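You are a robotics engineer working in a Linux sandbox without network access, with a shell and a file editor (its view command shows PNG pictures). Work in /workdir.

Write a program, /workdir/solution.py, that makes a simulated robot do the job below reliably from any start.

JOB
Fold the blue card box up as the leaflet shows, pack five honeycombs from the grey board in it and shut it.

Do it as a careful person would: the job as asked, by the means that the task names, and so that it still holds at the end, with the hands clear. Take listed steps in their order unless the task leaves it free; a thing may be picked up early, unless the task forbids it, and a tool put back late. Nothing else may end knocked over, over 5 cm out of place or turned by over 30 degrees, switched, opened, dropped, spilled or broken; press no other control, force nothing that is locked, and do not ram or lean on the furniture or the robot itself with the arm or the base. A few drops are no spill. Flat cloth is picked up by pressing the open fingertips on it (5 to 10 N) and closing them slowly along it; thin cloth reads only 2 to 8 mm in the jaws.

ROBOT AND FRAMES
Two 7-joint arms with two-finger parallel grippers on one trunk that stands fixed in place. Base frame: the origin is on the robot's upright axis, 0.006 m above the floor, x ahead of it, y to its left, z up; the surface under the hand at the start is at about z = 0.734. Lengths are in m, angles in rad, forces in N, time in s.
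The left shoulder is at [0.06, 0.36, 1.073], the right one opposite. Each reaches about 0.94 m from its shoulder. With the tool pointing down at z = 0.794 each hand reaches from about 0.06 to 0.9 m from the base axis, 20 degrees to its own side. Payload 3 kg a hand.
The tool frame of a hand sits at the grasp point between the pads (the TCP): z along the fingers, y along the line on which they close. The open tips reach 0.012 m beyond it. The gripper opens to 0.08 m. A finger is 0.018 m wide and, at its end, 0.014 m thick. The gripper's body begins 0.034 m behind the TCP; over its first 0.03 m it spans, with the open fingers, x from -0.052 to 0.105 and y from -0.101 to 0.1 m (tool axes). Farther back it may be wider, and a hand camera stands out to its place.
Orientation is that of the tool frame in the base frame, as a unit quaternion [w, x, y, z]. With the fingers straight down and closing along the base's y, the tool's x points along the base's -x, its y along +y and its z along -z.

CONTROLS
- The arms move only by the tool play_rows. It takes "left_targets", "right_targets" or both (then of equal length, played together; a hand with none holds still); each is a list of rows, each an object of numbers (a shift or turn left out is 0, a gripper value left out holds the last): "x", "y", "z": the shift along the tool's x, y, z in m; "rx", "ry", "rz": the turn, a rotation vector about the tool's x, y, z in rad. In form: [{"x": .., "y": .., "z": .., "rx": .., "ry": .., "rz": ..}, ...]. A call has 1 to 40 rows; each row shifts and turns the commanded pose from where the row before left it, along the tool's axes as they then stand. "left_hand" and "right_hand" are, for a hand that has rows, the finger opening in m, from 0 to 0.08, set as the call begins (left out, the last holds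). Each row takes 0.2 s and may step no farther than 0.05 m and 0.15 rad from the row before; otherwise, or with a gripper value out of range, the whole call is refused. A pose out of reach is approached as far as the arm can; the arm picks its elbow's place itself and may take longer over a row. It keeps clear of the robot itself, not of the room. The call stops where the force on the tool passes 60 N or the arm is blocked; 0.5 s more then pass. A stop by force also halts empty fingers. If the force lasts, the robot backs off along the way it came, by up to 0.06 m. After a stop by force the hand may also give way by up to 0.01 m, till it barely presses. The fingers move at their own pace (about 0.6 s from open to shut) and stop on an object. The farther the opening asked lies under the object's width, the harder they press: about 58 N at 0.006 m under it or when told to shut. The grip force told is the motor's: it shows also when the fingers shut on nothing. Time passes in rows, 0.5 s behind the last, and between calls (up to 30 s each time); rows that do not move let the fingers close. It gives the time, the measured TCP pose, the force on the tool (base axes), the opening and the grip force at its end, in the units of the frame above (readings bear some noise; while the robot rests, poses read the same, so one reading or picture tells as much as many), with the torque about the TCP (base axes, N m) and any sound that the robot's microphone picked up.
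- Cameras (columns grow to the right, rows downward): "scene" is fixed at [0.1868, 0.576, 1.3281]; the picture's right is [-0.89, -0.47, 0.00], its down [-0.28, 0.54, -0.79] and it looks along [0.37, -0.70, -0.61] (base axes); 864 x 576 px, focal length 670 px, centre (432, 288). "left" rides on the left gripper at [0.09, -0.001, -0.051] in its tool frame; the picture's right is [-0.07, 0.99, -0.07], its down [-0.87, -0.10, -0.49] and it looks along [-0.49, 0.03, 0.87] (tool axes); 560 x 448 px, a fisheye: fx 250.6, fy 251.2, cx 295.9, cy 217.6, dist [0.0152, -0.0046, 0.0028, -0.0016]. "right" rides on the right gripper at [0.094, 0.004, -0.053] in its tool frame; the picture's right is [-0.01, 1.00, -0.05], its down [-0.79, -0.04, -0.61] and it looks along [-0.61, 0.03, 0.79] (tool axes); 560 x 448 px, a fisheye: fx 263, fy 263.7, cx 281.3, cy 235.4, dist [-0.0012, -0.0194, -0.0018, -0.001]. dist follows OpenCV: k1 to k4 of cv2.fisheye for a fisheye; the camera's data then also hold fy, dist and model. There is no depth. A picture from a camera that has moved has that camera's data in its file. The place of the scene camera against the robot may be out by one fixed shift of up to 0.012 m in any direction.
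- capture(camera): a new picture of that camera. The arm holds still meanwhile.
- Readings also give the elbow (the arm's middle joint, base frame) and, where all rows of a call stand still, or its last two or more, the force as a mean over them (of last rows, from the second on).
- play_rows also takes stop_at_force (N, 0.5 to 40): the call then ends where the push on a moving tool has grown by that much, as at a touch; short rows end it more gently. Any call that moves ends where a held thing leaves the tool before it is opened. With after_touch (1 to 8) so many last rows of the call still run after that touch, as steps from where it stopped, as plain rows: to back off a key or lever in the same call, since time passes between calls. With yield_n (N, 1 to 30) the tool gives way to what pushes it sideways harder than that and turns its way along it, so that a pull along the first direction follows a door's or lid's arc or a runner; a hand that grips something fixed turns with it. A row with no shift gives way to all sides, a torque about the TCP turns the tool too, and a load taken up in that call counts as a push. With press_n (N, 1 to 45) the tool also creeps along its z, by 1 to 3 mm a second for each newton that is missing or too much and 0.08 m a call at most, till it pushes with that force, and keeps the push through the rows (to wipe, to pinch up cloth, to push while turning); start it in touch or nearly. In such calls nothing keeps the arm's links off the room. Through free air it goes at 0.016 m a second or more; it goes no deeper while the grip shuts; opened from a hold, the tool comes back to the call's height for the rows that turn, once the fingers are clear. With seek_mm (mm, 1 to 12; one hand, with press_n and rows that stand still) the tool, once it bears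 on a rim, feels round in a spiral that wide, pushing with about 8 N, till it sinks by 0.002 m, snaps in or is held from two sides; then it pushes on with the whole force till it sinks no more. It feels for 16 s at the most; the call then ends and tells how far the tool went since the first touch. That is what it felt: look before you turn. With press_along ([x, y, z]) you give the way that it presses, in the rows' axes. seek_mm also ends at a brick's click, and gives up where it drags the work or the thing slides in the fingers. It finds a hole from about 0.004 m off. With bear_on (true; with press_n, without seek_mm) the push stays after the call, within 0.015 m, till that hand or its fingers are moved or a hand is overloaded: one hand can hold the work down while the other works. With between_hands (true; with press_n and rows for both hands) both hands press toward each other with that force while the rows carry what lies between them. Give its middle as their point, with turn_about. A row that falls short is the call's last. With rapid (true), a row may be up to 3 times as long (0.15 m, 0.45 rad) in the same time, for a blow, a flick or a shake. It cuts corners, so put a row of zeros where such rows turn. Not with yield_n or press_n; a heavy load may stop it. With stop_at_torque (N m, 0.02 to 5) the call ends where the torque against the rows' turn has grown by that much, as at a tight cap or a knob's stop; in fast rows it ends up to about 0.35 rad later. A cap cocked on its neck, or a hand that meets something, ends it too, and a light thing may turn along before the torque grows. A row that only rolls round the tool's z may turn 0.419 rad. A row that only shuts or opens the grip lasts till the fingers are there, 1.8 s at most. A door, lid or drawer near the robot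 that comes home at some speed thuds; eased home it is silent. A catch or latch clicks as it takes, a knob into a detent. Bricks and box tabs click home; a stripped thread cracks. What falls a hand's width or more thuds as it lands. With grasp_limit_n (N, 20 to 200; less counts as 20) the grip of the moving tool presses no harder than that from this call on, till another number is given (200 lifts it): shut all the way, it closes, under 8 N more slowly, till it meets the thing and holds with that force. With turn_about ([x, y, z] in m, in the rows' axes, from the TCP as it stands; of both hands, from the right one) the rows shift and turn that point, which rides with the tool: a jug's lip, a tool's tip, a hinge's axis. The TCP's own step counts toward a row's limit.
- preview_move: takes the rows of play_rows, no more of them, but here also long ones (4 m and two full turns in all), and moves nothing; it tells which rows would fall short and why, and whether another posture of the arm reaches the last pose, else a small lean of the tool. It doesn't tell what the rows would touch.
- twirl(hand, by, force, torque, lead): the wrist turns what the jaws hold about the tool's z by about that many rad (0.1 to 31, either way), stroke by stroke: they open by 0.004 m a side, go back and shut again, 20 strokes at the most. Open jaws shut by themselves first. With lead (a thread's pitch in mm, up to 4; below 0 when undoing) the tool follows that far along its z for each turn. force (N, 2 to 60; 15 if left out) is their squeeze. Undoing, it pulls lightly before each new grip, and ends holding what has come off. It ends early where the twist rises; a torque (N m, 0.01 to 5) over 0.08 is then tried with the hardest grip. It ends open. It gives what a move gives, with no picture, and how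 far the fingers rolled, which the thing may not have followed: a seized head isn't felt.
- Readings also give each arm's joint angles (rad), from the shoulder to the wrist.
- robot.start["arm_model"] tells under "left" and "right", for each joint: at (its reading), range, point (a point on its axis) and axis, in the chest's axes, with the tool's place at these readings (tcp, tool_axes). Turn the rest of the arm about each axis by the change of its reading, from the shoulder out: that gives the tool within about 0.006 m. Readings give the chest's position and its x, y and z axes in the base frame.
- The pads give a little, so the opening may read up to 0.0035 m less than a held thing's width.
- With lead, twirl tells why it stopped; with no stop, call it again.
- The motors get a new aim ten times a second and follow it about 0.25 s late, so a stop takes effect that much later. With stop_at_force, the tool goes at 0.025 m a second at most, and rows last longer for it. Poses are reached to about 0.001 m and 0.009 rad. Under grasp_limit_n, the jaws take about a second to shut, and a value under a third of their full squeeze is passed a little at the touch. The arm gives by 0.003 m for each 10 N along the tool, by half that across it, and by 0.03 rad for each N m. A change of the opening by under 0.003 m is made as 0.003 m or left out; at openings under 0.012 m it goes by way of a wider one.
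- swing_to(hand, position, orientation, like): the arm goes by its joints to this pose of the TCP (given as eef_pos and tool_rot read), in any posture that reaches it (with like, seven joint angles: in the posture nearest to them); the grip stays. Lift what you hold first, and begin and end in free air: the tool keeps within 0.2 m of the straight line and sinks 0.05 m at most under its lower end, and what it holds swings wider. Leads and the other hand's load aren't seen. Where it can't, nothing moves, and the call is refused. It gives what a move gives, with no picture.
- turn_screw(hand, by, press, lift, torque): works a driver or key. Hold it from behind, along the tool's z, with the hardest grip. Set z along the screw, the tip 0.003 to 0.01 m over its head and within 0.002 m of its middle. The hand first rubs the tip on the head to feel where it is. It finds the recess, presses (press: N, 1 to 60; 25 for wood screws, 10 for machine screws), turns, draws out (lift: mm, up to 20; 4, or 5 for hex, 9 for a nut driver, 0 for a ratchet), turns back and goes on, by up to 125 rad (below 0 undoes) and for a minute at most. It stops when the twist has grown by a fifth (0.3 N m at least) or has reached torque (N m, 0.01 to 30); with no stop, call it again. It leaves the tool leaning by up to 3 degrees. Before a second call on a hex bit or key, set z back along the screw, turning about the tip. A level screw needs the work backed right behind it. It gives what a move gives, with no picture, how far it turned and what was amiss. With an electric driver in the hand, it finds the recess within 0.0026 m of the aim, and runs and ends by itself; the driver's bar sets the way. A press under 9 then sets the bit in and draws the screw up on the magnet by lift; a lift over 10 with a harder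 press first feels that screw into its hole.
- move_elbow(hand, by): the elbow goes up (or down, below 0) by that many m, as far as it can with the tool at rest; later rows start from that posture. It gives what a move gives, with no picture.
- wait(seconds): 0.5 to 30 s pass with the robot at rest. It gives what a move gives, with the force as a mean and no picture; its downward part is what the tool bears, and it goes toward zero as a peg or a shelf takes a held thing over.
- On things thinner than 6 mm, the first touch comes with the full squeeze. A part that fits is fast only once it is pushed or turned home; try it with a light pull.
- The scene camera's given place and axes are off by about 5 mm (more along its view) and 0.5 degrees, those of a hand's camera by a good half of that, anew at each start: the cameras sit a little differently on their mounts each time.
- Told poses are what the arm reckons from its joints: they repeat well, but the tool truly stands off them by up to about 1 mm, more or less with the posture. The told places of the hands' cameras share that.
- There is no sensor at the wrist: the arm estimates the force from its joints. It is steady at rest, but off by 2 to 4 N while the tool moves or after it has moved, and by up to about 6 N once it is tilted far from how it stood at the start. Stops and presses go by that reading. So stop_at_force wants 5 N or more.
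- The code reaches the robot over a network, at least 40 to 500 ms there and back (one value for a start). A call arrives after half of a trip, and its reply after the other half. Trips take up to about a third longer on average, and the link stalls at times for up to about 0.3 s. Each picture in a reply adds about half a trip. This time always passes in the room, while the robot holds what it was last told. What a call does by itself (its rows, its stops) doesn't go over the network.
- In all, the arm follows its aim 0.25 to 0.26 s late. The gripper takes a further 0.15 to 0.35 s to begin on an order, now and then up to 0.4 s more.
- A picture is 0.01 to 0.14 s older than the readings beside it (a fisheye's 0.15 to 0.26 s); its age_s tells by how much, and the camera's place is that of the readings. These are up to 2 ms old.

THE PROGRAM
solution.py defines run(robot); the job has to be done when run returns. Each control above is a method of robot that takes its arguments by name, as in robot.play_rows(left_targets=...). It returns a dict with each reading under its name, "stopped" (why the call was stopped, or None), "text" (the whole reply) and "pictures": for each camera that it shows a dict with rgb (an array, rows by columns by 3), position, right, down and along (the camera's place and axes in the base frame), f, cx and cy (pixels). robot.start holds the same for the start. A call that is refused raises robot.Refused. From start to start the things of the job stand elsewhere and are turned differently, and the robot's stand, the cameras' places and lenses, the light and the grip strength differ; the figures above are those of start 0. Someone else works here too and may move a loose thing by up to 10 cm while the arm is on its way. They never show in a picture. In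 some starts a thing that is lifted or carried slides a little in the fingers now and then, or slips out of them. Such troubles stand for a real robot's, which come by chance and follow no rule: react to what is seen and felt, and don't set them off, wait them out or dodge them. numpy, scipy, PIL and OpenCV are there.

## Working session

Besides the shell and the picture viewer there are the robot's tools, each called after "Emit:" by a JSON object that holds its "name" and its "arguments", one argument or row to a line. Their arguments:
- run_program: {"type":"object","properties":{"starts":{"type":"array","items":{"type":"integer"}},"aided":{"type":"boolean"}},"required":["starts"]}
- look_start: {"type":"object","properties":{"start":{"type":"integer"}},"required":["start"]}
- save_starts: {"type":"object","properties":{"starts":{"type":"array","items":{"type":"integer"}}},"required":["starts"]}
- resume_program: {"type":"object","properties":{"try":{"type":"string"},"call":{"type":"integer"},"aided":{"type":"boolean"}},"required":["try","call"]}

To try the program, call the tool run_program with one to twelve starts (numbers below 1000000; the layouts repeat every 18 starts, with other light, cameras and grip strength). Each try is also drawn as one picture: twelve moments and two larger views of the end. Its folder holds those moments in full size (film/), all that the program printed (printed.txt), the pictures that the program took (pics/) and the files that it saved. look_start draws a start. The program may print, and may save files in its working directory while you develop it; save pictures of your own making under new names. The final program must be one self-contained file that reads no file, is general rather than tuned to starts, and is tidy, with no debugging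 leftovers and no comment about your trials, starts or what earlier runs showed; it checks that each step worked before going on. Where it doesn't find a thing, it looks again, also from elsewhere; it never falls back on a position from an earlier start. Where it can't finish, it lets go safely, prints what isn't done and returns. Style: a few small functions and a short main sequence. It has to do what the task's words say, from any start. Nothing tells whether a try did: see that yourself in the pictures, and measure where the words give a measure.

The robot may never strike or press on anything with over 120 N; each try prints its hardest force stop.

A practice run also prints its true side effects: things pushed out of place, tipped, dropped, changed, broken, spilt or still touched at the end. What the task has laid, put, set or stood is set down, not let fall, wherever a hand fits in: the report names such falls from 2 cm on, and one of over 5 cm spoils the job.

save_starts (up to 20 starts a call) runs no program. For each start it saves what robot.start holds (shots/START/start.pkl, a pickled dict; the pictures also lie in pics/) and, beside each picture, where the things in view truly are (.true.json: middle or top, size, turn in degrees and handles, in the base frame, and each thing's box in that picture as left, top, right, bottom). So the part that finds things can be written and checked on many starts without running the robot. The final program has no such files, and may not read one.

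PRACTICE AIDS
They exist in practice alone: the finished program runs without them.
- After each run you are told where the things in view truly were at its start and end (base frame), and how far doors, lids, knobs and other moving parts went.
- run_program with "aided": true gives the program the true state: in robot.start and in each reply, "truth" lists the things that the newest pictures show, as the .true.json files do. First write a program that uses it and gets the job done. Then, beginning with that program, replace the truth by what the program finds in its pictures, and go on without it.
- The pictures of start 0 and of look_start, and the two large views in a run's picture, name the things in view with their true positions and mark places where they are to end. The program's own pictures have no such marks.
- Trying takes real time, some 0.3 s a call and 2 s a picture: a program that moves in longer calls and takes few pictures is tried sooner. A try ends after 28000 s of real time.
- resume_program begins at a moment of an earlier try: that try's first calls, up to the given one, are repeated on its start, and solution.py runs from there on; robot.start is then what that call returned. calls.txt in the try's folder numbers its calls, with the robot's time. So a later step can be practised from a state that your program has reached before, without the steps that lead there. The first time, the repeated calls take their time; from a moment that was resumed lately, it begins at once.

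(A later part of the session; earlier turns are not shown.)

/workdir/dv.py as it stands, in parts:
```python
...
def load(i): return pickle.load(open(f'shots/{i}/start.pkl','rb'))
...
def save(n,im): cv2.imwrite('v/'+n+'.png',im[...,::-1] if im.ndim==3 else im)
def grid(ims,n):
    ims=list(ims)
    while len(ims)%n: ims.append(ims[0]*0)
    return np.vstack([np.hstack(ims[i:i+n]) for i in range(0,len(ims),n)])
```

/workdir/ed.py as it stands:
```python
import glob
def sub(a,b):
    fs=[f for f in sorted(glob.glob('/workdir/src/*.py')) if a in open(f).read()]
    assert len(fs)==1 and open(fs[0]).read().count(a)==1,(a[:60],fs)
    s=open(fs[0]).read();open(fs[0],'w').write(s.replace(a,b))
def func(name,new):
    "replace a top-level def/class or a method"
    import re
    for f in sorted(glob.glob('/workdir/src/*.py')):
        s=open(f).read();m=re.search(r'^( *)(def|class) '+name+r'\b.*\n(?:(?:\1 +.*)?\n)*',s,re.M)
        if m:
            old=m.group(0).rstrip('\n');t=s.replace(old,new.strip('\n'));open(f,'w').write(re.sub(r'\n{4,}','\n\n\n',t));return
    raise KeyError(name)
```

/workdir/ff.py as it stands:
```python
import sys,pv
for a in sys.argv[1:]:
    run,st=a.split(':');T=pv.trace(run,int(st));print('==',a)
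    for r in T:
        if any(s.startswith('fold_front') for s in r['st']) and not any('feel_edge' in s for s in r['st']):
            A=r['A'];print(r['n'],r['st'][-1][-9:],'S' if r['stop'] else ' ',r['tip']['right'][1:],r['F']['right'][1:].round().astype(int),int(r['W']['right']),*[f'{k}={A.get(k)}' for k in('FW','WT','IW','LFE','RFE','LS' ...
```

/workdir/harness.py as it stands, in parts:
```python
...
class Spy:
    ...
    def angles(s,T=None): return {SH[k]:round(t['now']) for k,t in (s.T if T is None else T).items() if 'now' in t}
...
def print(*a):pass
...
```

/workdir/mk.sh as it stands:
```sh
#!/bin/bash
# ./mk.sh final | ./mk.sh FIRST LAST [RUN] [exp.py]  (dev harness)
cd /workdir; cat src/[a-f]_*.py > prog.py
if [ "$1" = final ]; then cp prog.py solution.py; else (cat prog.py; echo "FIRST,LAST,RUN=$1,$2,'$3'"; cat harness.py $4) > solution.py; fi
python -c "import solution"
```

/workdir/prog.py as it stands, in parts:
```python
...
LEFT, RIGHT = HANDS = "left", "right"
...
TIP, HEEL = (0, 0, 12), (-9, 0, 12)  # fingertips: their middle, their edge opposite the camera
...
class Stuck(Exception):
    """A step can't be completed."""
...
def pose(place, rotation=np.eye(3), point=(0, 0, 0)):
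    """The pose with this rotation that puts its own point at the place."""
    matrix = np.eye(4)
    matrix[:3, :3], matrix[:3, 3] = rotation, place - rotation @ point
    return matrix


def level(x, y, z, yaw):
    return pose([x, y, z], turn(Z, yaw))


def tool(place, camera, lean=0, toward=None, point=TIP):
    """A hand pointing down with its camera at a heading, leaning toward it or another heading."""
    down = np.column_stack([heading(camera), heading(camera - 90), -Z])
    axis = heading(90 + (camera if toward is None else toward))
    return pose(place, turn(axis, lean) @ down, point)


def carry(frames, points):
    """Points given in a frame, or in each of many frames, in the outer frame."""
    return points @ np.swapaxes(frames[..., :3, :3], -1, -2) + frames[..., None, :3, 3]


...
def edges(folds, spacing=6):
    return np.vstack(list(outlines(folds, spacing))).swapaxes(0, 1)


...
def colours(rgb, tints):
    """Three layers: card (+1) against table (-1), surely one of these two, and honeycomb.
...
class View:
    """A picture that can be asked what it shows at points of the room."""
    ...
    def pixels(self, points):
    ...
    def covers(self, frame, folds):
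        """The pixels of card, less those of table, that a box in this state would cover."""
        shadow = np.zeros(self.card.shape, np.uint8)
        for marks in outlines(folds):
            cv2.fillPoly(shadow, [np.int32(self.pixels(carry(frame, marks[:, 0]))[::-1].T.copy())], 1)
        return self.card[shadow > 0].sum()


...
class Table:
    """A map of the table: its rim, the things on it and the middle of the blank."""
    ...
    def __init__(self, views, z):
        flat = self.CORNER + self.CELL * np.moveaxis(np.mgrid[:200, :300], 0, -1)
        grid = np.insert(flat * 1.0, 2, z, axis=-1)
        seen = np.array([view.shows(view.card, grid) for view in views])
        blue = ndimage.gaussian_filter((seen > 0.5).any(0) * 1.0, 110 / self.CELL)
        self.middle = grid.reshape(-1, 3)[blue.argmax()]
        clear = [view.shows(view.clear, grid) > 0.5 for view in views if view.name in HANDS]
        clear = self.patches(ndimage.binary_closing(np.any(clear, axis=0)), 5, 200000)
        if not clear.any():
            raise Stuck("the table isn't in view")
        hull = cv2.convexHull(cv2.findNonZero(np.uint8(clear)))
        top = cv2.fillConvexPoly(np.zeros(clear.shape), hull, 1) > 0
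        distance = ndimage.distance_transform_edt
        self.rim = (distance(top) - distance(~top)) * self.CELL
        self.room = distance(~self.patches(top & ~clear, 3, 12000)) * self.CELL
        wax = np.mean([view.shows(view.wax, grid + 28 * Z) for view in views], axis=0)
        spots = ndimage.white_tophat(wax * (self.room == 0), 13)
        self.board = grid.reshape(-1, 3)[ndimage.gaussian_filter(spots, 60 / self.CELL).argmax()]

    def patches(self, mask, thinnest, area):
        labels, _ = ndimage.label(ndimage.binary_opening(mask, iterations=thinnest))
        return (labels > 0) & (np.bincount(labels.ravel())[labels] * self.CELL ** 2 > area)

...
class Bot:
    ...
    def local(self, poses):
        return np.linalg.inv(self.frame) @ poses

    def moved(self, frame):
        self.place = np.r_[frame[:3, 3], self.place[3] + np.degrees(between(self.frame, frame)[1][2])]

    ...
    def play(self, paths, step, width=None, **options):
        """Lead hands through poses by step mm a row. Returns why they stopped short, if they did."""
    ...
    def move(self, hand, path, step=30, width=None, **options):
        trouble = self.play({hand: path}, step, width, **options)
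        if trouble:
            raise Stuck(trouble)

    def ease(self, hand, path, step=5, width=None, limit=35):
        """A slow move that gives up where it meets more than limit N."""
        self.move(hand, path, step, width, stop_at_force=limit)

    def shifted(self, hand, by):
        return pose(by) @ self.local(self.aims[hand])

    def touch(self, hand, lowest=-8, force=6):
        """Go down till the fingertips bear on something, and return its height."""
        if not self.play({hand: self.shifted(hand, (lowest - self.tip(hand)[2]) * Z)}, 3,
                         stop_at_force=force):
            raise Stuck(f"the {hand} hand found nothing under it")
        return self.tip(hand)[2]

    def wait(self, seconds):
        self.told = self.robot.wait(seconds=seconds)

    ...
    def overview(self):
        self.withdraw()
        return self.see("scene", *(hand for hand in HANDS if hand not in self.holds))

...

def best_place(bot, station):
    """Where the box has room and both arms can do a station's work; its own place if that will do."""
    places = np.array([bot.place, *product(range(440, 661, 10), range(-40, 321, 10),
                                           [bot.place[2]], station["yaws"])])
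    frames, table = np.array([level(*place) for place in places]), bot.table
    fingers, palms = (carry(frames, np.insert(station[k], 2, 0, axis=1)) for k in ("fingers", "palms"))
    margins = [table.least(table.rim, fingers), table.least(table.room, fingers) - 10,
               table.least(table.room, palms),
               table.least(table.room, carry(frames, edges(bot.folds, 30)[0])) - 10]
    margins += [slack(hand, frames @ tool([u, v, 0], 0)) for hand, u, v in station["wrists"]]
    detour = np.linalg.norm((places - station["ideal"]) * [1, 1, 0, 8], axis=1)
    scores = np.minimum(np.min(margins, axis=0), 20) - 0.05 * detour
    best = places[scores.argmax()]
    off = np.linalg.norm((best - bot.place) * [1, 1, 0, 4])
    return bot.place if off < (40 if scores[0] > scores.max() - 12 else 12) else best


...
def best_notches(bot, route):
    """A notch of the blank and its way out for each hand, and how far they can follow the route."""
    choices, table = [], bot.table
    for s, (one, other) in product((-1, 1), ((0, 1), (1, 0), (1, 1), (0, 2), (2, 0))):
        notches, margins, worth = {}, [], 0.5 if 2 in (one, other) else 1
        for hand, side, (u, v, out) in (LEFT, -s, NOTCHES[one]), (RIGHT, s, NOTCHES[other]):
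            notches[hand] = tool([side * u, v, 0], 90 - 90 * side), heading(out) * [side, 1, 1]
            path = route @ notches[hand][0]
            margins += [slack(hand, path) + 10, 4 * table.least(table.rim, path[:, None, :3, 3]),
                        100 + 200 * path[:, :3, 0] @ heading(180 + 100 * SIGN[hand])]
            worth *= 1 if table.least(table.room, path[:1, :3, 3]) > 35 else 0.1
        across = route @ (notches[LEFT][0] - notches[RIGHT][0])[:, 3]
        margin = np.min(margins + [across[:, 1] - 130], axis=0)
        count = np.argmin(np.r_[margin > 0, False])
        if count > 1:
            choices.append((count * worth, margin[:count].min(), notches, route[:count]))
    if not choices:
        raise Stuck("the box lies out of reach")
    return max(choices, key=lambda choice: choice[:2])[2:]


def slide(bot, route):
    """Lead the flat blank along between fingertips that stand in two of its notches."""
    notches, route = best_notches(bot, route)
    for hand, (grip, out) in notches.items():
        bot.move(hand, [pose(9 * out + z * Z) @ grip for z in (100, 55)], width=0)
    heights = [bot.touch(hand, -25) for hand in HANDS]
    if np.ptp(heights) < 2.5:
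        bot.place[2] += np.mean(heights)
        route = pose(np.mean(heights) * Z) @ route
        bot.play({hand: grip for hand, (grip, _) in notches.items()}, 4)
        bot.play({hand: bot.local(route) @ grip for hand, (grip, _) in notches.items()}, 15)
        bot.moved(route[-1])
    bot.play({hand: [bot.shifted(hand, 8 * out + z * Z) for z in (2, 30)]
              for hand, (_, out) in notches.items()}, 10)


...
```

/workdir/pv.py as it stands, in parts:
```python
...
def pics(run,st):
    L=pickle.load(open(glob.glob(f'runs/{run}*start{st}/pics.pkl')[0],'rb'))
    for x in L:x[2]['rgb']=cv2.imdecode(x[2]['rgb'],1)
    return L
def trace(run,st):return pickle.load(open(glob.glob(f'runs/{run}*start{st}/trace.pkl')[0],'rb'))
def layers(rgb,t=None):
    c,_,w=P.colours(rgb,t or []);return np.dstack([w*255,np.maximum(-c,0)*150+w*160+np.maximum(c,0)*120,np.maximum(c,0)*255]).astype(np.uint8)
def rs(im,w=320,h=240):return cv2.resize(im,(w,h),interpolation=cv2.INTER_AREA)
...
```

View /workdir/v/a.png

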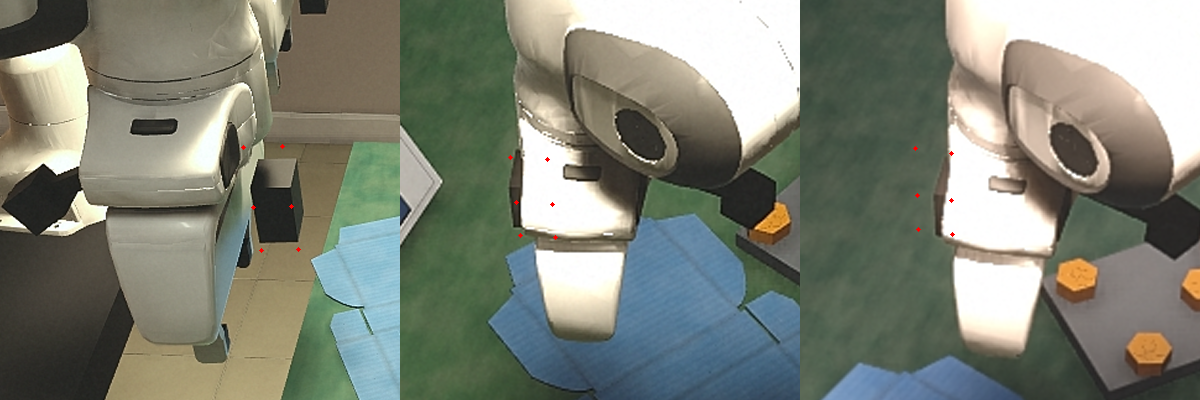

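```bash
cd /workdir; python - <<'E'
from ed import *
func('shut','''
def shut(bot):
    """The left palm rolls the lid over; a right finger backs the box, then tucks the flap in."""
    def back(v, z, lean=30):
        return tool([45, v, z], 180, lean, 90, (0, -14, 12))

    def front(v, z, lean=15):
        return tool([100, v, z], 270, lean, point=HEEL)

    creased = bot.folds.get("lid", 0) > 20
    roll = [(150, 30), (85, 30)] if creased else [(170, 80), (110, 85), (85, 70)]
    bot.move(LEFT, [back(340, 200, 5), back(340, 50, 12)], width=0)
    bot.ease(LEFT, back(340, 8, 12), limit=8)
    bot.move(RIGHT, [front(-92, 110), front(-92, 60, 26)], width=80, grasp_limit_n=200)
    bot.ease(RIGHT, [front(-92, 36, 26), front(-79, 36, 26)], limit=10)
    bot.ease(LEFT, [back(305, 8, 12), back(250, 30, 25), *(back(*mark) for mark in roll), back(79, 40),
                    back(79, 39, 21), back(79, 37, 12), back(79, 31, 0)], limit=15)
    bot.move(RIGHT, [front(-105, 36, 26), front(-100, 90)], 15)
    bot.ease(RIGHT, [front(-78, 90), front(-70, 82), front(-61, 78)], limit=15)
    if bot.play({LEFT: [back(79, 31, -6), back(79, 31, -12)],
                 RIGHT: [front(-63.5, 63), front(-66.5, 55)]}, 3, stop_at_force=15):
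        raise Stuck("the flap doesn't go in behind the front wall")
    bot.move(RIGHT, [front(-100, 60), front(-160, 100)], 15)
    bot.ease(LEFT, back(84, 31, -20), 2, limit=15)
    bot.touch(LEFT, 25)
    bot.wait(12)
    bot.move(LEFT, back(86, 40, -18), 3)
    bot.move(LEFT, [back(90, 48, -10), back(150, 120, 0)], 15)
''')
func('gauge','''
def gauge(bot, angles):
    """Read creases' angles from the pictures; where they can't be seen, the given ones count."""
    def fit(folds):
        return (sum(view.covers(bot.frame, {**bot.folds, **folds}) for view in views)
                - 8 * sum(abs(folds[name] - angle) for name, angle in angles.items()))

    views = bot.overview()
    best = max(({name: angle * share for name, angle in angles.items()} for share in (1, 0.5)), key=fit)
    for name, angle in [*angles.items()] * 2:
        best = max(({**best, name: a} for a in range(angle % 3, max(angle, 60) + 1, 3)), key=fit)
    bot.folds.update(best)
    return all(best[name] > angle - 25 for name, angle in angles.items())
''')
E
./mk.sh 15 15 059
```

```text
(no output)
```

Emit:
{"name": "resume_program", "arguments": {
  "try": "059_start13",
  "call": 430,
  "aided": true
}}

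```text
start 13: the program ran to its end; ended at 1057 s after 24 calls; force stops 2, the hardest at 60 N; side effects: none; picture: runs/060_start13/film.png
truly, at the start (base frame, m): blue card box middle [0.506, -0.126, 0.743], turned -140.0 degrees; honeycomb middle [0.42, -0.413, 0.769], turned 78.0 degrees; blue card box inside top [0.507, -0.127, 0.745], turned -140.0 degrees; honeycomb middle [0.413, -0.332, 0.769], turned -133.0 degrees; honeycomb middle [0.372, -0.286, 0.769], turned 105.0 degrees; honeycomb middle [0.504, -0.358, 0.769], turned 15.0 degrees; honeycomb middle [0.331, -0.322, 0.769], turned -27.0 degrees; grey board middle [0.403, -0.346, 0.751], turned -127.0 degrees; blue card box left side middle [0.586, -0.059, 0.743], turned to 0.0 degrees (shut 90.0, open 0.0); blue card box left back ear middle [0.649, -0.135, 0.743], turned to 0.0 degrees (shut 90.0, open 0.0); blue card box left front ear middle [0.521, 0.019, 0.743], turned to -0.0 degrees (shut 90.0, open 0.0); blue card box back wall middle [0.569, -0.202, 0.743], turned to -0.0 degrees (shut 90.0, open 0.0); blue card box front wall middle [0.443, -0.049, 0.743], turned to -0.0 degrees (shut 90.0, open 0.0); blue card box right lid wing middle [0.558, -0.337, 0.743], turned to 0.0 degrees (shut 90.0, open 0.0); blue card box wall top middle [0.426, -0.029, 0.743], turned to -0.0 degrees (shut 90.0, open 0.0); blue card box left lid wing middle [0.703, -0.217, 0.743], turned to 0.0 degrees (shut 90.0, open 0.0)
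truly, at the end (base frame, m): blue card box middle [0.534, 0.077, 0.743], turned -9.0 degrees; blue card box wall top middle [0.523, 0.005, 0.789], turned to 88.2 degrees (shut 90.0, open 0.0); blue card box front wall middle [0.522, 0.001, 0.766], turned to 89.3 degrees (shut 90.0, open 0.0); blue card box lid flap middle [0.524, 0.013, 0.77], turned to 86.8 degrees (shut 90.0, open 0.0); blue card box inner wall middle [0.524, 0.008, 0.767], turned to 90.9 degrees (shut 90.0, open 0.0); blue card box back wall middle [0.546, 0.154, 0.766], turned to 87.2 degrees (shut 90.0, open 0.0); blue card box lid middle [0.535, 0.084, 0.789], turned to 92.7 degrees (shut 90.0, open 0.0); blue card box right side middle [0.615, 0.065, 0.766], turned to 89.6 degrees (shut 90.0, open 0.0); blue card box left side middle [0.453, 0.09, 0.766], turned to 89.2 degrees (shut 90.0, open 0.0); grey board middle [0.403, -0.346, 0.751], turned -127.0 degrees
truly, parts that move: blue card box left side turns from 90 (shut) to 0 (open) degrees: 0 at the start, 0 to 142.1 on the way, 89.2 at the end; blue card box left back ear turns from 90 (shut) to 0 (open) degrees: 0 at the start, -17.1 to 150.2 on the way, 89.3 at the end; blue card box left front ear turns from 90 (shut) to 0 (open) degrees: -0 at the start, -17.1 to 131.9 on the way, 89.6 at the end; blue card box back wall turns from 90 (shut) to 0 (open) degrees: -0 at the start, -0.2 to 90.5 on the way, 87.2 at the end; blue card box front wall turns from 90 (shut) to 0 (open) degrees: -0 at the start, -0 to 94.4 on the way, 89.3 at the end; blue card box right lid wing turns from 90 (shut) to 0 (open) degrees: 0 at the start, 0 to 158.1 on the way, 93.5 at the end; blue card box wall top turns from 90 (shut) to 0 (open) degrees: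 -0 at the start, -0 to 97.3 on the way, 88.2 at the end; blue card box left lid wing turns from 90 (shut) to 0 (open) degrees: 0 at the start, 0 to 156.8 on the way, 92.7 at the end
```

```bash
cd /workdir; cat runs/060_start13/dev.txt; python pv.py 060 13 436 460; echo; head -12 runs/059_start13/dev.txt | cut -c1-220;  python pv.py 059 13 10 32
```

```text
15 shut call 454 t 1057 err [-2.  -2.5 -0.9] 1.3 BW=87 FLAP=87 LID=93 clr 26 hand edge 443
436 1004 shut:847  l [ 45.1 353.6   5.8] F[ 1  1 -2] w0 FLAP=56 WT=88 FW=89 IW=91 RW=94 LFE=90 LW=93 RS=90 e [-1.2 -1.3 -0.9] 0.3
437 1006 shut:848  r [ 99.2 -99.   56.6] F[-2  1  0] w80 RBE=89
438 1009 shut:849  r [100.  -87.   31.9] F[-2  0  0] w80 LS=89
439 1017 shut:850  l [ 44.5 172.8  75.2] F[ 1  3 -1] w0 LID=6 BW=74
440 1024 shut:850  l [44.8 92.2 33.7] F[1 1 0] w0 BW=90 LID=66 LBE=90
441 1026 shut:852  r [  99.  -108.9   87.7] F[-1  2 -1] w80  e [-0.9 -3.3 -0.9] 1.3
442 1028 shut:853  r [ 99.3 -69.2  76.1] F[-3 -1 -1] w80 FLAP=99 e [-1.4 -0.3 -0.9] 2.3
443 1031 shut:854  l [44.9 92.7 36.2] F[-2  3  0] w0 r [100.  -74.8  53. ] F[ 0 -1  0] w80 LID=80
444 1033 shut:857  r [  99.7 -168.6   98. ] F[-1  2  1] w80 FLAP=95 e [-2.  -2.5 -0.9] 1.3
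445 1035 shut:858  l [44.6 97.3 36.8] F[ 0  0 -1] w0 BW=87 LID=92
446 1036 touch:371 S l [44.7 97.6 35.2] F[ 0  2 -1] w0 
447 1048 wait:377  
448 1051 shut:861  l [45.1 98.4 45. ] F[ 0  1 -1] w0 
449 1053 shut:862  l [ 44.9 161.8 120. ] F[ 2  2 -1] w0 FLAP=87
450 1054 withdraw:428  r [  30.4 -167.4  190. ] F[-1  2 -1] w80 
451 1057 withdraw:428  l [-39.2 214.6 191.8] F[ 0  4 -1] w0 

0 survey call 10 t 17 err [-0.   1.5 -2.4] 0.5  clr 265 edge edge 7
1 slide call 10 t 17 err [-0.   1.5 -2.4] 0.5  clr 999
  ! 19 slide:557 {'stopped': 'stopped in row 7 (right hand): the force on the tool passed its limit at 60 N (the readings are from after the stop); the commande'}
  X slide 19 stopped in row 7 (right hand): the force on the tool passed  ['slide:557']
  X secure 19 stopped in row 7 (right hand): the force on the tool passed  ['secure:585', 'slide:557']
  X calibrate 19 stopped in row 7 (right hand): the force on the tool passed  ['calibrate:477', 'secure:585', 'slide:557']
  ! 30 slide:557 {'stopped': 'stopped in row 9 (right hand): the force on the tool passed its limit at 60 N (the readings are from after the stop); the commande'}
  X slide 30 stopped in row 9 (right hand): the force on the tool passed  ['slide:557']
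  X secure 30 stopped in row 9 (right hand): the force on the tool passed  ['secure:585', 'slide:557']
  X calibrate 30 stopped in row 9 (right hand): the force on the tool passed  ['calibrate:477', 'secure:585', 'slide:557']
   slide 42 to [533.  85. 743. -58.] err [ 0.8 -2.1 -0.1] 1.0
   slide 55 to [540. 130. 742. -40.] err [ 2.8 -0.2  0.2] -1.0
14 32 slide:551  l [ -93.1 -154.3   54. ] F[-1 -2 -2] w0  e [-0.2  1.6 -2.4] 0.4
15 34 slide:551  r [ 86.1 277.9  56. ] F[ 1 -2  2] w0 
16 39 touch:371 S l [ -93.5 -154.    -1.2] F[-1 -1 -2] w0 
17 44 touch:371 S r [ 85.9 277.9  -1.5] F[-1 -1  2] w0 
18 45 slide:556  l [ -88.4 -146.9   -0.2] F[-1 -2 -2] w0 r [ 81.8 272.5  -0. ] F[ 0 -2  2] w0  e [-1.5  0.  -0.1] 0.4
19 47 slide:557 S l [ -87.  -165.1    0.2] F[-3 -5 -3] w0 r [ 48.7 269.5   0.5] F[2 2 4] w10  e [-12.3 -13.1  -0.1] 5.4
20 50 withdraw:428  r [ 67.7  79.6 190.2] F[-2 -1  1] w0  e [-11.8 -10.9  -0.1] 5.4
21 52 withdraw:428  l [-181.  -218.9  189.7] F[-2  0 -3] w0 
25 58 slide:551  l [ -93.2 -152.1   55.4] F[-2  2 -3] w0  e [-0.8  1.1 -0.1] 0.2
26 60 slide:551  r [121.8 141.3  54.2] F[-1 -1  0] w0 
27 64 touch:371 S l [ -93.9 -152.3    0. ] F[-2  0 -2] w0 
28 69 touch:371 S r [121.  140.2  -0.2] F[ 0 -2  2] w0 
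29 70 slide:556  l [ -87.9 -146.2    0. ] F[-2 -2 -1] w0 r [114.  140.4   0.1] F[ 0 -3  2] w0 
30 73 slide:557 S l [ -77.2 -187.8    0.4] F[-3 -1 -1] w0 r [ 42.7 141.3   0.3] F[ 1 -2  4] w0  e [-31.1 -23.8   0. ] 15.2
31 75 withdraw:428  r [ 86.2  86.1 189.5] F[-1 -3  1] w0 
32 77 withdraw:428  l [-189.8 -191.4  189.2] F[-2  0 -3] w0 
```

```bash
cd /workdir && python - <<'E'
from ed import *
sub('front(-61, 78)','front(-60, 78)');sub('front(-63.5, 63), front(-66.5, 55)','front(-62.5, 63), front(-66, 55)')
import pv,numpy as np
from dv import *
for r in pv.trace('059',13):
    if r['n'] in(18,19,29,30,40,41):print(r['n'],r['q'],r['c'])
L=pv.pics('059',13)
save('a',grid([pv.rs(x[2]['rgb'],420,320) for x in L if x[0] in(22,23,24)],3))
E
sed -n '19,20p;30,31p' runs/059_start13/calls.txt | cut -c1-400; ls runs/059_start13/film
```

```text
18 {'left': [-0.627, 1.401, 1.246, 2.14, -1.6, 1.211, -0.958], 'right': [-1.166, 1.203, 1.117, 2.042, -1.414, 1.007, 0.054]} (249, 'edge', 'edge')
19 {'left': [-0.67, 1.379, 1.239, 2.201, -1.607, 1.194, -0.852], 'right': [-1.068, 1.223, 1.114, 1.957, -1.391, 1.038, -0.017]} (252, 'edge', 'edge')
29 {'left': [-0.667, 1.37, 1.236, 2.204, -1.606, 1.183, -0.852], 'right': [-1.131, 1.11, 1.124, 2.321, -1.497, 0.948, 0.278]} (170, 'edge', 'edge')
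30 {'left': [-0.75, 1.34, 1.227, 2.34, -1.642, 1.164, -0.532], 'right': [-0.946, 1.196, 1.133, 2.126, -1.443, 1.019, 0.012]} (170, 'edge', 'edge')
40 {'left': [-0.066, 1.463, 1.133, 1.166, -1.283, 1.215, -1.07], 'right': [-0.944, 1.18, 1.124, 2.135, -1.447, 1.0, 0.021]} (128, 'wrist', 'l6')
41 {'left': [-0.904, 1.108, 1.063, 2.094, -1.356, 0.927, -0.017], 'right': [0.084, 1.539, 1.161, 0.887, -1.281, 1.278, -1.211]} (111, 'l6', 'wrist')
19 47.1 s play_rows
20 49.5 s play_rows
30 72.7 s play_rows
31 74.6 s play_rows
00_0s.png
01_83s.png
02_191s.png
03_369s.png
04_490s.png
05_590s.png
06_734s.png
07_790s.png
08_949s.png
09_1042s.png
10_1110s.png
11_1149s.png
```

View /workdir/v/a.png

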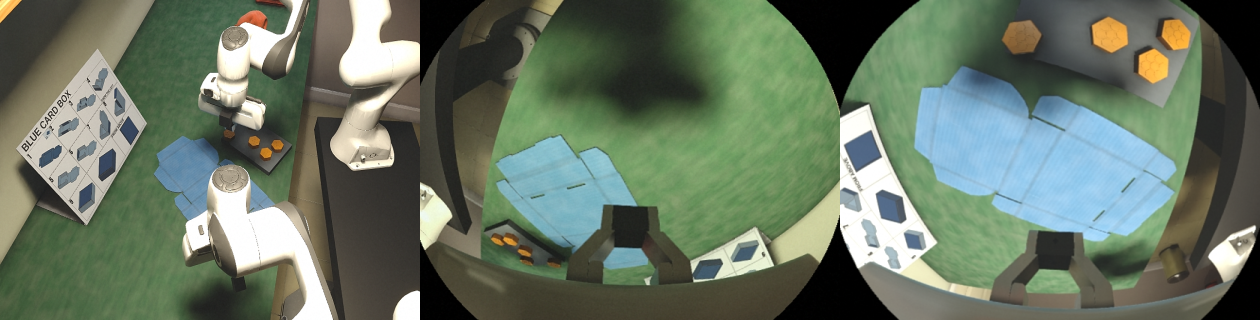

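```bash
cd /workdir && python - <<'E'
from ed import *
func('slide','''
def slide(bot, route):
    """Lead the flat blank along between fingertips that skim the table in two of its notches."""
    notches, route = best_notches(bot, route)
    for hand, (grip, out) in notches.items():
        bot.move(hand, [pose(9 * out + z * Z) @ grip for z in (100, 55)], width=0)
    heights = [bot.touch(hand, -25) for hand in HANDS]
    if np.ptp(heights) < 2.5:
        grips = {hand: pose(z * Z) @ notches[hand][0] for hand, z in zip(HANDS, heights)}
        bot.play({hand: bot.local(route) @ grips[hand] for hand in HANDS}, 6, stop_at_force=25)
        bot.moved(bot.aims[RIGHT] @ np.linalg.inv(notches[RIGHT][0]))
    bot.play({hand: [bot.shifted(hand, 8 * out + z * Z) for z in (2, 30)]
              for hand, (_, out) in notches.items()}, 10)
''')
sub('tool([side * u, v, 0], 90 - 90 * side)','tool([side * u, v, 0.7], 90 - 90 * side)')
E
cut -c1-200 runs/059_start3/dev.txt | head -24
```

```text
0 survey call 10 t 17 err [-1.1  2.2 -1.7] 0.4  clr 145 hand l7 6
1 slide call 10 t 17 err [-1.1  2.2 -1.7] 0.4  clr 999
   slide 20 to [459. 339. 737. -20.] err [ 8.7  2.9 -0.7] 0.8
   slide 33 to [470. 310. 737. -50.] err [-0.8  0.6 -0.5] 0.0
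2 calib call 59 t 124 err [-1.   1.6 -0.6] -0.3  clr 48 edge hand 50
3 right side call 77 t 174 err [-3.1 -0.7 -0.6] -0.2 RBE=-12 RS=86 RFE=-12 clr 34 edge edge 72
4 left side call 97 t 223 err [ 3.   1.6 -0.6] -1.5 LBE=-15 LS=87 LFE=-15 clr 35 edge edge 93
5 left back ear call 130 t 315 err [-1.5  0.8 -0.6] -0.1 RBE=86 LBE=87 clr 8 wrist l6 119
6 left front ear call 153 t 369 err [-0.4  0.3 -0.6] -0.1 RS=77 LS=80 RFE=77 LFE=74 clr 31 edge edge 143
  ! 182 latch:712 {'stopped': 'stopped in row 2 (right hand): the held thing left the tool; the commanded pose is now the measured one'}
  ! 187 latch:715 {'heard': 'click, click'}
7 front call 193 t 460 err [-4.  -3.  -0.6] -1.9 RS=89 LS=90 FW=89 IW=93 WT=86 RFE=90 LFE=90 clr 10 l7 edge 190
   drag 203 to [650.  10. 737.   5.] err [-0.9  1.1 -0.6] 0.0
8 flap call 223 t 522 err [-0.1  0.1 -0.6] 0.2 FLAP=34 clr 48 palm edge 217
9 back call 246 t 575 err [-0.6  1.8 -0.6] -0.4 BW=8 FLAP=31 clr 33 edge l7 240
   secure 256 [ 1.1  2.8 11.4] 0.6
10 left wing call 266 t 619 err [ 1.1  2.8 11.4] -0.4 LW=93 clr 39 edge edge 258
   secure 268 [ 1.1  2.8 11.4] -0.4
  X fold 276 stopped in row 6 (left hand): the force on the tool changed  ['fold_wing:724', 'crease:624', 'feel_edge:601']
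   gauge True 292 [69]
11 right wing call 292 t 668 err [ 1.   1.3 12.4] 0.1  clr 39 edge edge 288
12 flap call 302 t 698 err [ 1.   1.3 12.4] 0.1 FLAP=95 clr 63 edge l6 300
  X secure 309 the right hand came down on a wall ['secure:589', 'hold:403']
  X fold 309 the right hand came down on a wall ['secure:589', 'hold:403']
```

View /workdir/runs/059_start3/film.png

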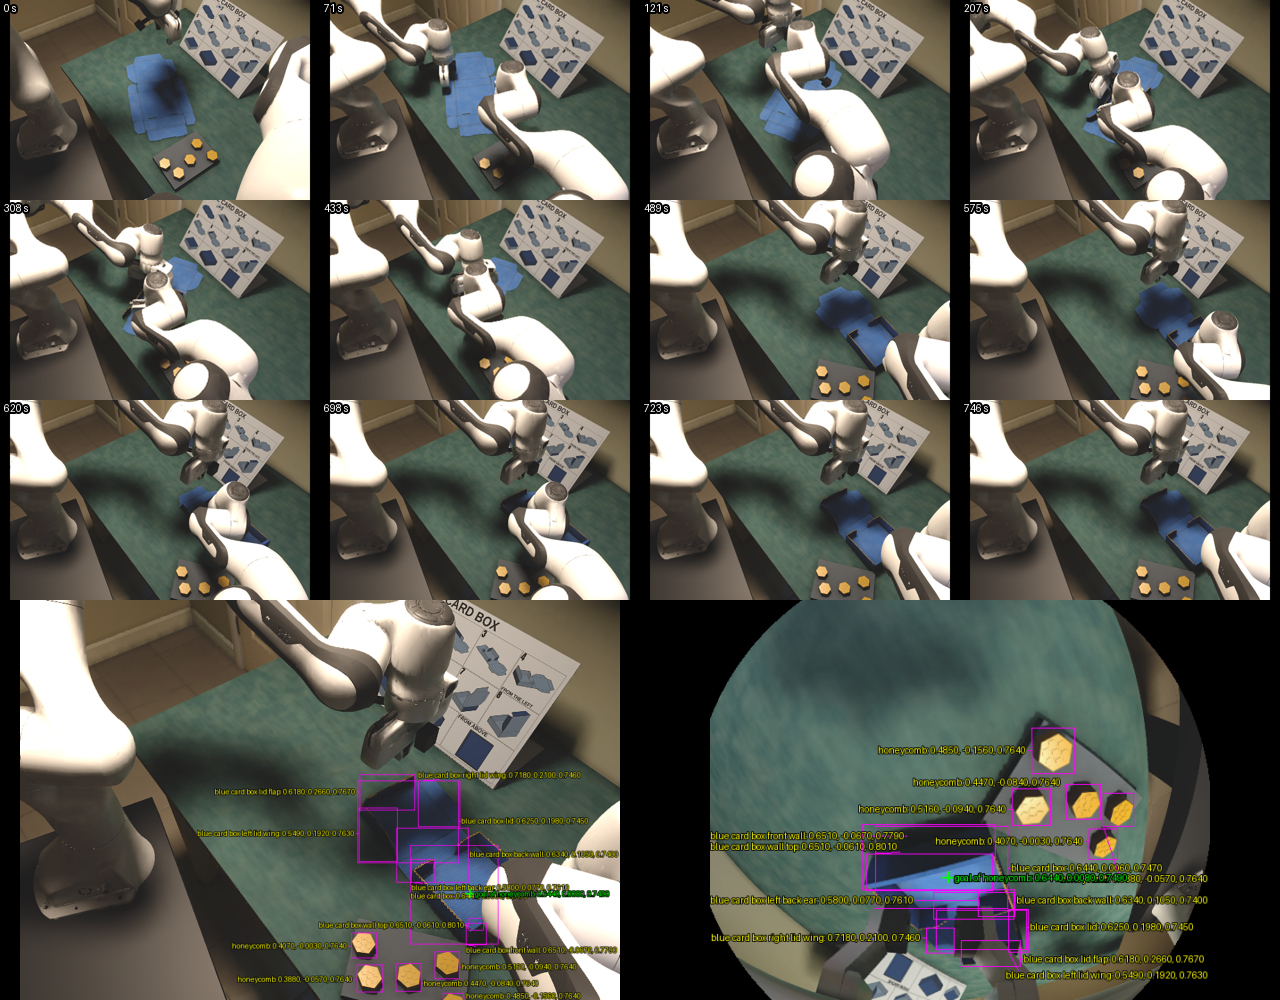

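```bash
cd /workdir; cat src/[a-f]_*.py > prog.py; cat t21.py; cat > t34.py <<'E'
import pickle,numpy as np,prog as P,cv2,inspect,sys
from dv import *
np.set_printoptions(precision=0,suppress=True,linewidth=200)
src=inspect.getsource(P.best_place).split('    best = ')[0]+'    return places,np.array(margins),scores\n';ns=dict(P.__dict__);exec(src,ns)
class B:pass
ims=[]
for d in '059_start3','059_start9','058_start45':
    s=pickle.load(open(f'runs/{d}/state8.pkl','rb'));b=B();b.place,b.folds=s['place'],s['folds'];b.table=T=P.Table.__new__(P.Table);T.__dict__=s['table']
    places,m,sc=ns['best_place'](b,P.FOR_LID);print(d,b.place)
    for sel in places[:,0]>600,places[:,0]<560:
        i=np.where(sel,sc,-1e9).argmax();print(places[i],m[:,i],sc[i].round())
    im=np.dstack([(T.room==0)*255,(T.rim>0)*110,T.rim*0]).astype(np.uint8);im=cv2.resize(im,None,fx=2,fy=2)
    for pl,c in (b.place,(255,255,255)),(places[sc.argmax()],(80,160,255)):
        for p in P.carry(P.level(*pl),P.edges(b.folds)[0]):im[tuple(((p[:2]-T.CORNER)/2.5).astype(int))]=c
    ims.append(im[::-1,::-1][:,:420])
save('a',grid(ims,3))
E
python t34.py
```

```text
from t20 import *
from t17 import true_place,load,truth,grid,save
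import time
L=[];import sys;OFF=int(sys.argv[1])
for i in range(18):
    t0=time.time();b=Mock();b.place=true_place(truth(i));M={c:np.zeros(6) for c in ('scene',*HANDS)}
    V=[View(c,p,M) for j in (i,i+18) for c,p in load(j)['pictures'].items()];T=b.table=Table(V,b.place[2])
    im=np.dstack([(T.room==0)*200,(T.rim>0)*120,T.rim*0]).astype(np.uint8);im=cv2.resize(im,None,fx=2,fy=2,interpolation=0)
    def dots(P,c,r=0):
        for p in P.reshape(-1,3):cv2.circle(im,tuple(int(x) for x in ((p[:2]-T.CORNER)/2.5)[::-1]),r,c,-1)
    dots(T.board,(255,255,0),6);o=[]
    for st,steps,col in (FOR_TRAY,FOLDS[:5],(255,255,255)),(FOR_LID,FOLDS[5:],(255,255,0)):
        g=best_place(b,st);m=np.min(list(margins(steps,[(g[0],g[1],g[3])]).values()),0)[0];o.append(f'{g[[0,1,3]].astype(int)} m{m.astype(int)}')
        dots(carry(b.frame,edges(b.folds,3)[0]),(0,0,255)) if not b.folds else 0
        for k in range(6):
            if np.linalg.norm((b.place-g)*[1,1,0,4])<12:break
            r=best_route(b,g);mm=np.zeros(3)
            if not b.folds:
                try:gr,r=best_notches(b,r)
                except Stuck:o.append('STUCK');break
                mm=ana.margin(r,'left',[gr[LEFT][0]],gr[RIGHT][0]).min(0)
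            c=carry(r,edges(b.folds,10)[0])
            o.append(f'({len(r)} room {T.least(T.room,c).min():.0f} rim {T.least(T.rim,c).min():.0f} {mm.astype(int) if mm.any() else ""})');b.moved(r[-1])
        dots(carry(b.frame,edges(b.folds,3)[0]),col)
        for s in steps:b.folds.update(s[3])
    print(i,*o,round(time.time()-t0));im=im[::-1,::-1][40:380,30:530].copy();cv2.putText(im,str(i),(3,25),0,1,(255,0,255),2);L.append(cv2.resize(im,(320,218),interpolation=cv2.INTER_AREA))
save('a',grid(L,5))
059_start3 [467. 303. 737. -52.]
[650.  10. 737.   5.] [240.   1.   0.   1.  91.  25. 206.  40.] -9.0
[530.  80. 737. -10.] [151. -10.   0. -10.  18.  87. 211.  59.] -10.0
059_start9 [506. 239. 742. -47.]
[610.  80. 742. -10.] [189. -10.   0. -10.  93.   9. 135.   5.] -14.0
[470. 170. 742. -20.] [ 62. 138.  79.  16.  15. 119. 187.  17.] 8.0
058_start45 [499. 228. 742. -50.]
[610.  80. 742. -10.] [191. -10.   0. -10.  93.   9. 135.   5.] -14.0
[470. 170. 742. -20.] [ 63. 135.  76.  16.  15. 119. 187.  17.] 8.0
```

View /workdir/v/a.png

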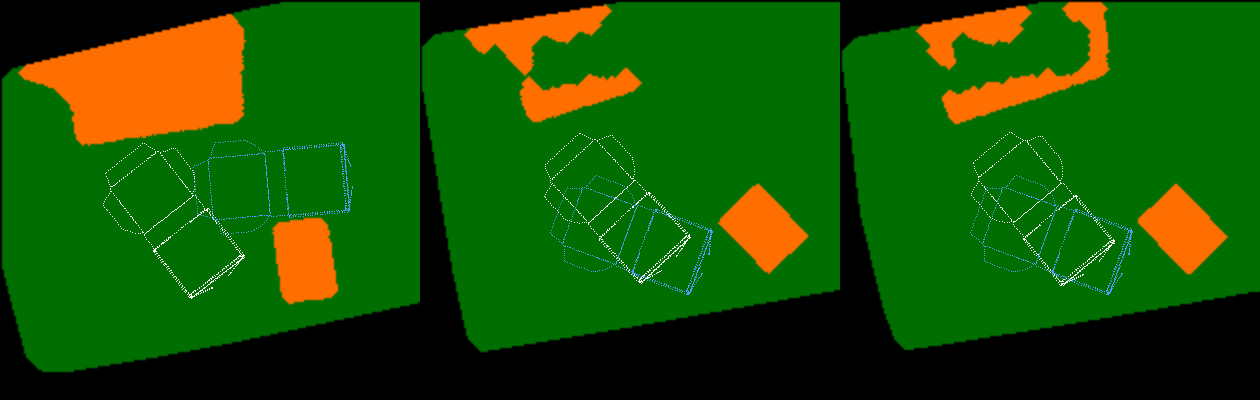

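```bash
cd /workdir && python - <<'E'
from ed import *
sub('''        distance = ndimage.distance_transform_edt
        self.rim = (distance(top) - distance(~top)) * self.CELL
        self.room = distance(~self.patches(top & ~clear, 3, 12000)) * self.CELL
''','''        self.rim, self.room = self.depth(top), self.depth(~self.patches(top & ~clear, 3, 12000))
''')
sub('wax * (self.room == 0)','wax * (self.room < 0)')
sub('''    def patches(self''','''    def depth(self, mask):
        return (ndimage.distance_transform_edt(mask) - ndimage.distance_transform_edt(~mask)) * self.CELL

    def patches(self''')
E
cat src/[a-f]_*.py > prog.py; python pv.py 059 3 269 292; cat t20.py; cat > t35.py <<'E'
import pv,sys,prog as P,numpy as np,cv2
from dv import *
run,st=sys.argv[1],int(sys.argv[2]);L=pv.pics(run,st);TI={c:[] for c in('scene','left','right')};ims=[]
for x in L[:12]:P.colours(x[2]['rgb'],TI[x[1]])
for x in L:
    if x[0] in map(int,sys.argv[3:]):
        v=P.View(x[1],x[2],x[5],TI);im=np.uint8(255*(x[2]['rgb']/255)**.6);la=pv.layers(x[2]['rgb'],TI[x[1]])
        for r,c in v.pixels(P.carry(P.level(*x[3]),P.edges(x[4])[0])).T:
            if abs(r)<3000 and abs(c)<3000:cv2.circle(la,(round(c),round(r)),1,(255,0,0),-1)
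        ims+=[pv.rs(im,320,250),pv.rs(la,320,250)]
save('a',grid(ims,4))
E
python t35.py 059 3 291 292
```

```text
269 625 feel_edge:600  l [137.2 236.5  44.7] F[-1  1  2] w0 BW=9 LBE=87 RBE=86 LW=93 FLAP=31 LS=90 RS=90 e [ 1.1  2.8 11.4] -0.4
270 626 feel_edge:601 S l [137.3 236.5  24.1] F[0 0 1] w0 
271 628 relax:395  r [ -0.6 150.6   6. ] F[ 0 -1 14] w26 
272 631 withdraw:428  r [ -65.1 -165.4  183.6] F[ 0  0 -1] w26 WT=86 FW=89 IW=93 e [-1.1  1.   7.4] -0.4
273 633 withdraw:428  l [-25.  223.5 190.1] F[-1  2  1] w0 
280 640 hold:401  r [ -1.4 152.5  54.8] F[ 1 -1  1] w26  e [1.  1.3 7.4] 0.1
281 644 touch:371 S r [ -0.8 151.7   7.4] F[2 0 1] w26  e [ 1.   1.3 12.4] 0.1
282 646 press:389  r [ -1.4 151.6   6.1] F[ 7  5 38] w25 
285 649 crease:626  l [109.8 235.3  60.3] F[0 1 2] w0 
286 651 crease:627  l [109.  235.4  24.6] F[-2  0  2] w0 
287 655 crease:628  l [ 63.6 235.1   8.3] F[0 1 1] w0 
288 663 wait:377  
289 666 crease:630  l [121.  235.8  73.1] F[-1  1  1] w0 
290 668 withdraw:428  l [-26.5 223.3 189.9] F[0 1 1] w0 
# offline: clearance of the exact choreography on a grid of stations
import prog as P, ana, numpy as np
from prog import *
class Mock(Bot):
    def __init__(s):s.place=np.zeros(4);s.folds={};s.holds={};s.aims={h:np.eye(4) for h in HANDS};s.rec=[];s.heard='clickclick';s.told={'heard':'click','left_width':.003}
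    def measured(s,h):return s.aims[h]
    def play(s,paths,step,width=None,**k):
        for h,p in paths.items():
            p=np.reshape(p,(-1,4,4));s.rec+=[(h,T) for T in p[::-3]];s.aims[h]=p[-1]
    def touch(s,h,lowest=0,force=0):return 0
    def wait(s,t):pass
def feel(bot,hand,edge,out,width=0):
    bot.move(hand,pose(9*out+90*Z)@edge);bot.move(hand,pose(9*out)@edge);return 0*Z
P.feel_edge=feel
def margins(steps,L):
    FR=ana.frames(L);M={}
    for st,hold,act,ang in steps:
        b=Mock();act[0](b,*act[1:]);M[list(ang)[0]]=ana.margin(FR,b.rec[0][0],[T for h,T in b.rec],hold[1])
    return M
if __name__=='__main__':
  X=range(460,661,30);Y=range(-20,301,40)
  for steps,YAW in (FOLDS[:5],(-55,-50,-45,-40,-35,-30,-25)),(FOLDS[5:],(-25,-20,-15,-10,-5,0,5)):
    M=margins(steps,[(x,y,a) for a in YAW for y in Y for x in X]);m=np.min(list(M.values()),0);r=np.minimum(m[:,1],m[:,2]*3);print(YAW,list(Y)[::-1])
    for t,s in('reach',r),('clear',np.where(r>0,m[:,0],-99)):
        s=s.reshape(len(YAW),len(Y),len(X));print(t)
        for i in range(len(X))[::-1]:print(X[i],'  '.join(''.join('.' if v==-99 or v<0 and t=='reach' else '-' if v<0 else str(min(9,int(v//10))) for v in s[a,::-1,i]) for a in range(len(YAW))))
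    print({k:(v[r>0,0].min().round().item(),v[r>0,0].max().round().item()) for k,v in M.items()})
```

View /workdir/v/a.png

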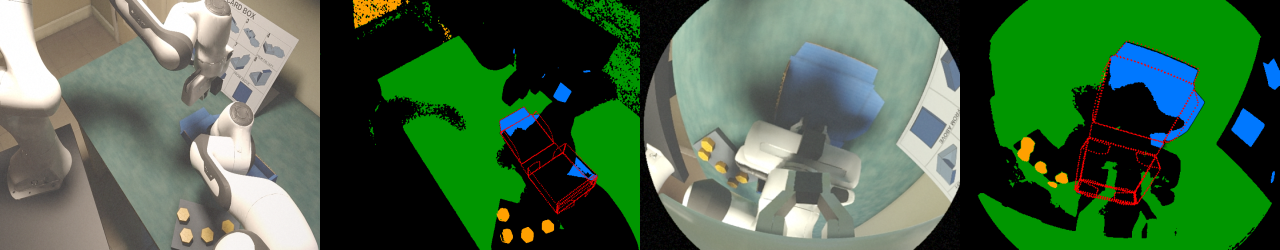

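```bash
cd /workdir && grep -n "!" runs/059_start4/dev.txt | cut -c1-120; python ff.py 059:4 | sed 's/ RS=.*//; s/LFE=90 RFE=90//' | sed -n '8,52p'
```

```text
10:  ! 193 latch:718 {'stopped': 'stopped in row 7 (right hand): the held thing left the tool; the commanded pose is now
15:  ! 261 latch:715 {'heard': 'click, click'}
174 tride:684   [-72.4  49.6] [-4  8] 14 FW=95 WT=46 IW=7 LFE=111 RFE=111 LS=74
175 press:389   [-79.2  36.9] [-3 37] 16 FW=102 WT=50 IW=2 LFE=153 RFE=142 LS=73
176 relax:395   [-78.3  39.2] [-13  11] 13 FW=103 WT=42 IW=2 LFE=155 RFE=143 LS=73
177 tride:684   [-73.8  39.8] [-14   1] 13 FW=104 WT=39 IW=2 LFE=156 RFE=149 LS=70
178 tride:684   [-67.9  42.8] [-7  1] 22 FW=106 WT=40 IW=3 LFE=148 RFE=147 LS=67
179 tride:684   [-62.4  45.6] [-5  2] 32 FW=106 WT=41 IW=4 LFE=145 RFE=144 LS=67
180 front:702   [-63.9   2.7] [ 0 10] 32 FW=77 WT=148 IW=8 LFE=163 RFE=162 LS=72
181 latch:712   [-64.1   2.7] [ 0 10] 28 FW=73 WT=150 IW=8 LFE=161 RFE=160 LS=72
182 latch:712   [-66.9   2.9] [6 5] 26 FW=68 WT=153 IW=8 LFE=158 RFE=157 LS=72
183 latch:712   [-70.    2.6] [ 7 -1] 25 FW=65 WT=155 IW=8 LFE=156 RFE=155 LS=72
184 latch:715   [-81.2   7.6] [22 -7] 25 FW=58 WT=157 IW=8 LFE=152 RFE=151 LS=72
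185 latch:715   [-82.1   2.1] [12  6] 25 FW=58 WT=158 IW=8 LFE=152 RFE=150 LS=72
186 latch:715   [-78.3   2.4] [-20   9] 26 FW=60 WT=154 IW=11 LFE=153 RFE=152 LS=72
187 latch:715   [-82.5   7.2] [22 -8] 25 FW=57 WT=156 IW=10 LFE=151 RFE=150 LS=72
188 latch:715   [-83.2   2.5] [12 11] 26 FW=58 WT=156 IW=10 LFE=152 RFE=150 LS=73
189 latch:715   [-78.    2.5] [-23   9] 26 FW=60 WT=154 IW=11 LFE=153 RFE=152 LS=73
190 latch:715   [-84.3   8.5] [23 -9] 25 FW=56 WT=157 IW=10 LFE=151 RFE=149 LS=73
191 latch:715   [-84.7   2.2] [13 13] 26 FW=57 WT=156 IW=10 LFE=152 RFE=150 LS=73
192 latch:715   [-78.5   2.4] [-24  10] 26 FW=60 WT=154 IW=11 LFE=153 RFE=152 LS=73
193 latch:718 S [-70.4  58.4] [0 0] 19 FW=78 WT=149 IW=5 LFE=164 RFE=163 LS=76
194 latch:718   [-73.3  64.2] [0 0] 19 FW=58 WT=94 IW=1 LFE=96 RFE=101 LS=76
195 latch:719   [-66.6  64.7] [0 1] 0 FW=58 WT=94 IW=1 LFE=95 RFE=101 LS=76
196 touch:371 S [-65.2  51. ] [-1  6] 0 FW=55 WT=107 IW=4 LFE=111 RFE=113 LS=87
212 front:688   [-100.8   71.9] [-3  0] 60 FW=55 WT=95 IW=1 LFE=95 RFE=94 LS=86
213 front:689   [-55.7  42. ] [-5  0] 60 FW=84 WT=87 IW=1 LFE=99 RFE=102 LS=87
214 tride:684   [-58.7  44. ] [-4 -2] 50 FW=86 WT=86 IW=1 LFE=100 RFE=100 LS=87
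215 tride:684   [-62.3  46.4] [-4  0] 40 FW=88 WT=84 IW=1 LFE=99 RFE=99 LS=87
216 tride:684   [-65.9  48. ] [-2  0] 33 FW=88 WT=83 IW=1 LFE=95 RFE=97 LS=87
217 front:702 S [-65.4  40.5] [-5  4] 33 FW=86 WT=96 IW=8 LFE=100 RFE=100 LS=92
232 front:688   [-98.8  74. ] [-2  1] 60 FW=62 WT=95 IW=2 LFE=95 RFE=94 LS=89
233 front:689   [-52.9  43.3] [-5  1] 60 FW=88 WT=87 IW=1 LFE=95 RFE=107 LS=89
234 tride:684   [-56.5  46.1] [-4 -1] 50 FW=90 WT=85 IW=1 LFE=95 RFE=102 LS=89
235 tride:684   [-60.4  48. ] [-3  1] 41 FW=90 WT=84 IW=1 LFE=95 RFE=100 LS=89
236 tride:684   [-63.6  49.6] [-5  0] 33 FW=90 WT=84 IW=1 LFE=95 RFE=98 LS=89
237 front:702 S [-62.7  38.1] [-6  7] 34 FW=88 WT=93 IW=20 LFE=95 RFE=96 LS=92
252 front:688   [-97.6  73.2] [-3  1] 60 FW=62 WT=94 IW=9 LFE=94 RFE=92 LS=89
253 front:689   [-52.3  43.5] [-6  1] 60 FW=90 WT=84 IW=9 LFE=94 RFE=112 LS=89
254 tride:684   [-55.9  45.2] [-6  0] 50 FW=91 WT=83 IW=9 LFE=98 RFE=103 LS=89
255 tride:684   [-58.9  47.9] [-5 -1] 41 FW=91 WT=83 IW=9 LFE=97 RFE=100 LS=89
256 tride:684   [-62.1  49.2] [-4 -2] 33 FW=90 WT=83 IW=9 LFE=95 RFE=99 LS=89
257 front:702   [-64.   3.] [2 3] 33 FW=88 WT=98 IW=55  LS=91
258 latch:712   [-64.    3.1] [3 1] 27 FW=89 WT=98 IW=60  LS=91
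259 latch:712   [-66.7   4. ] [7 0] 24 FW=89 WT=92 IW=68  LS=89
260 latch:712   [-75.    5.2] [-6  1] 9 FW=90 WT=72 IW=108  LS=89
261 latch:715   [-83.2  13.2] [11 -3] 22 FW=90 WT=82 IW=99  LS=89
```

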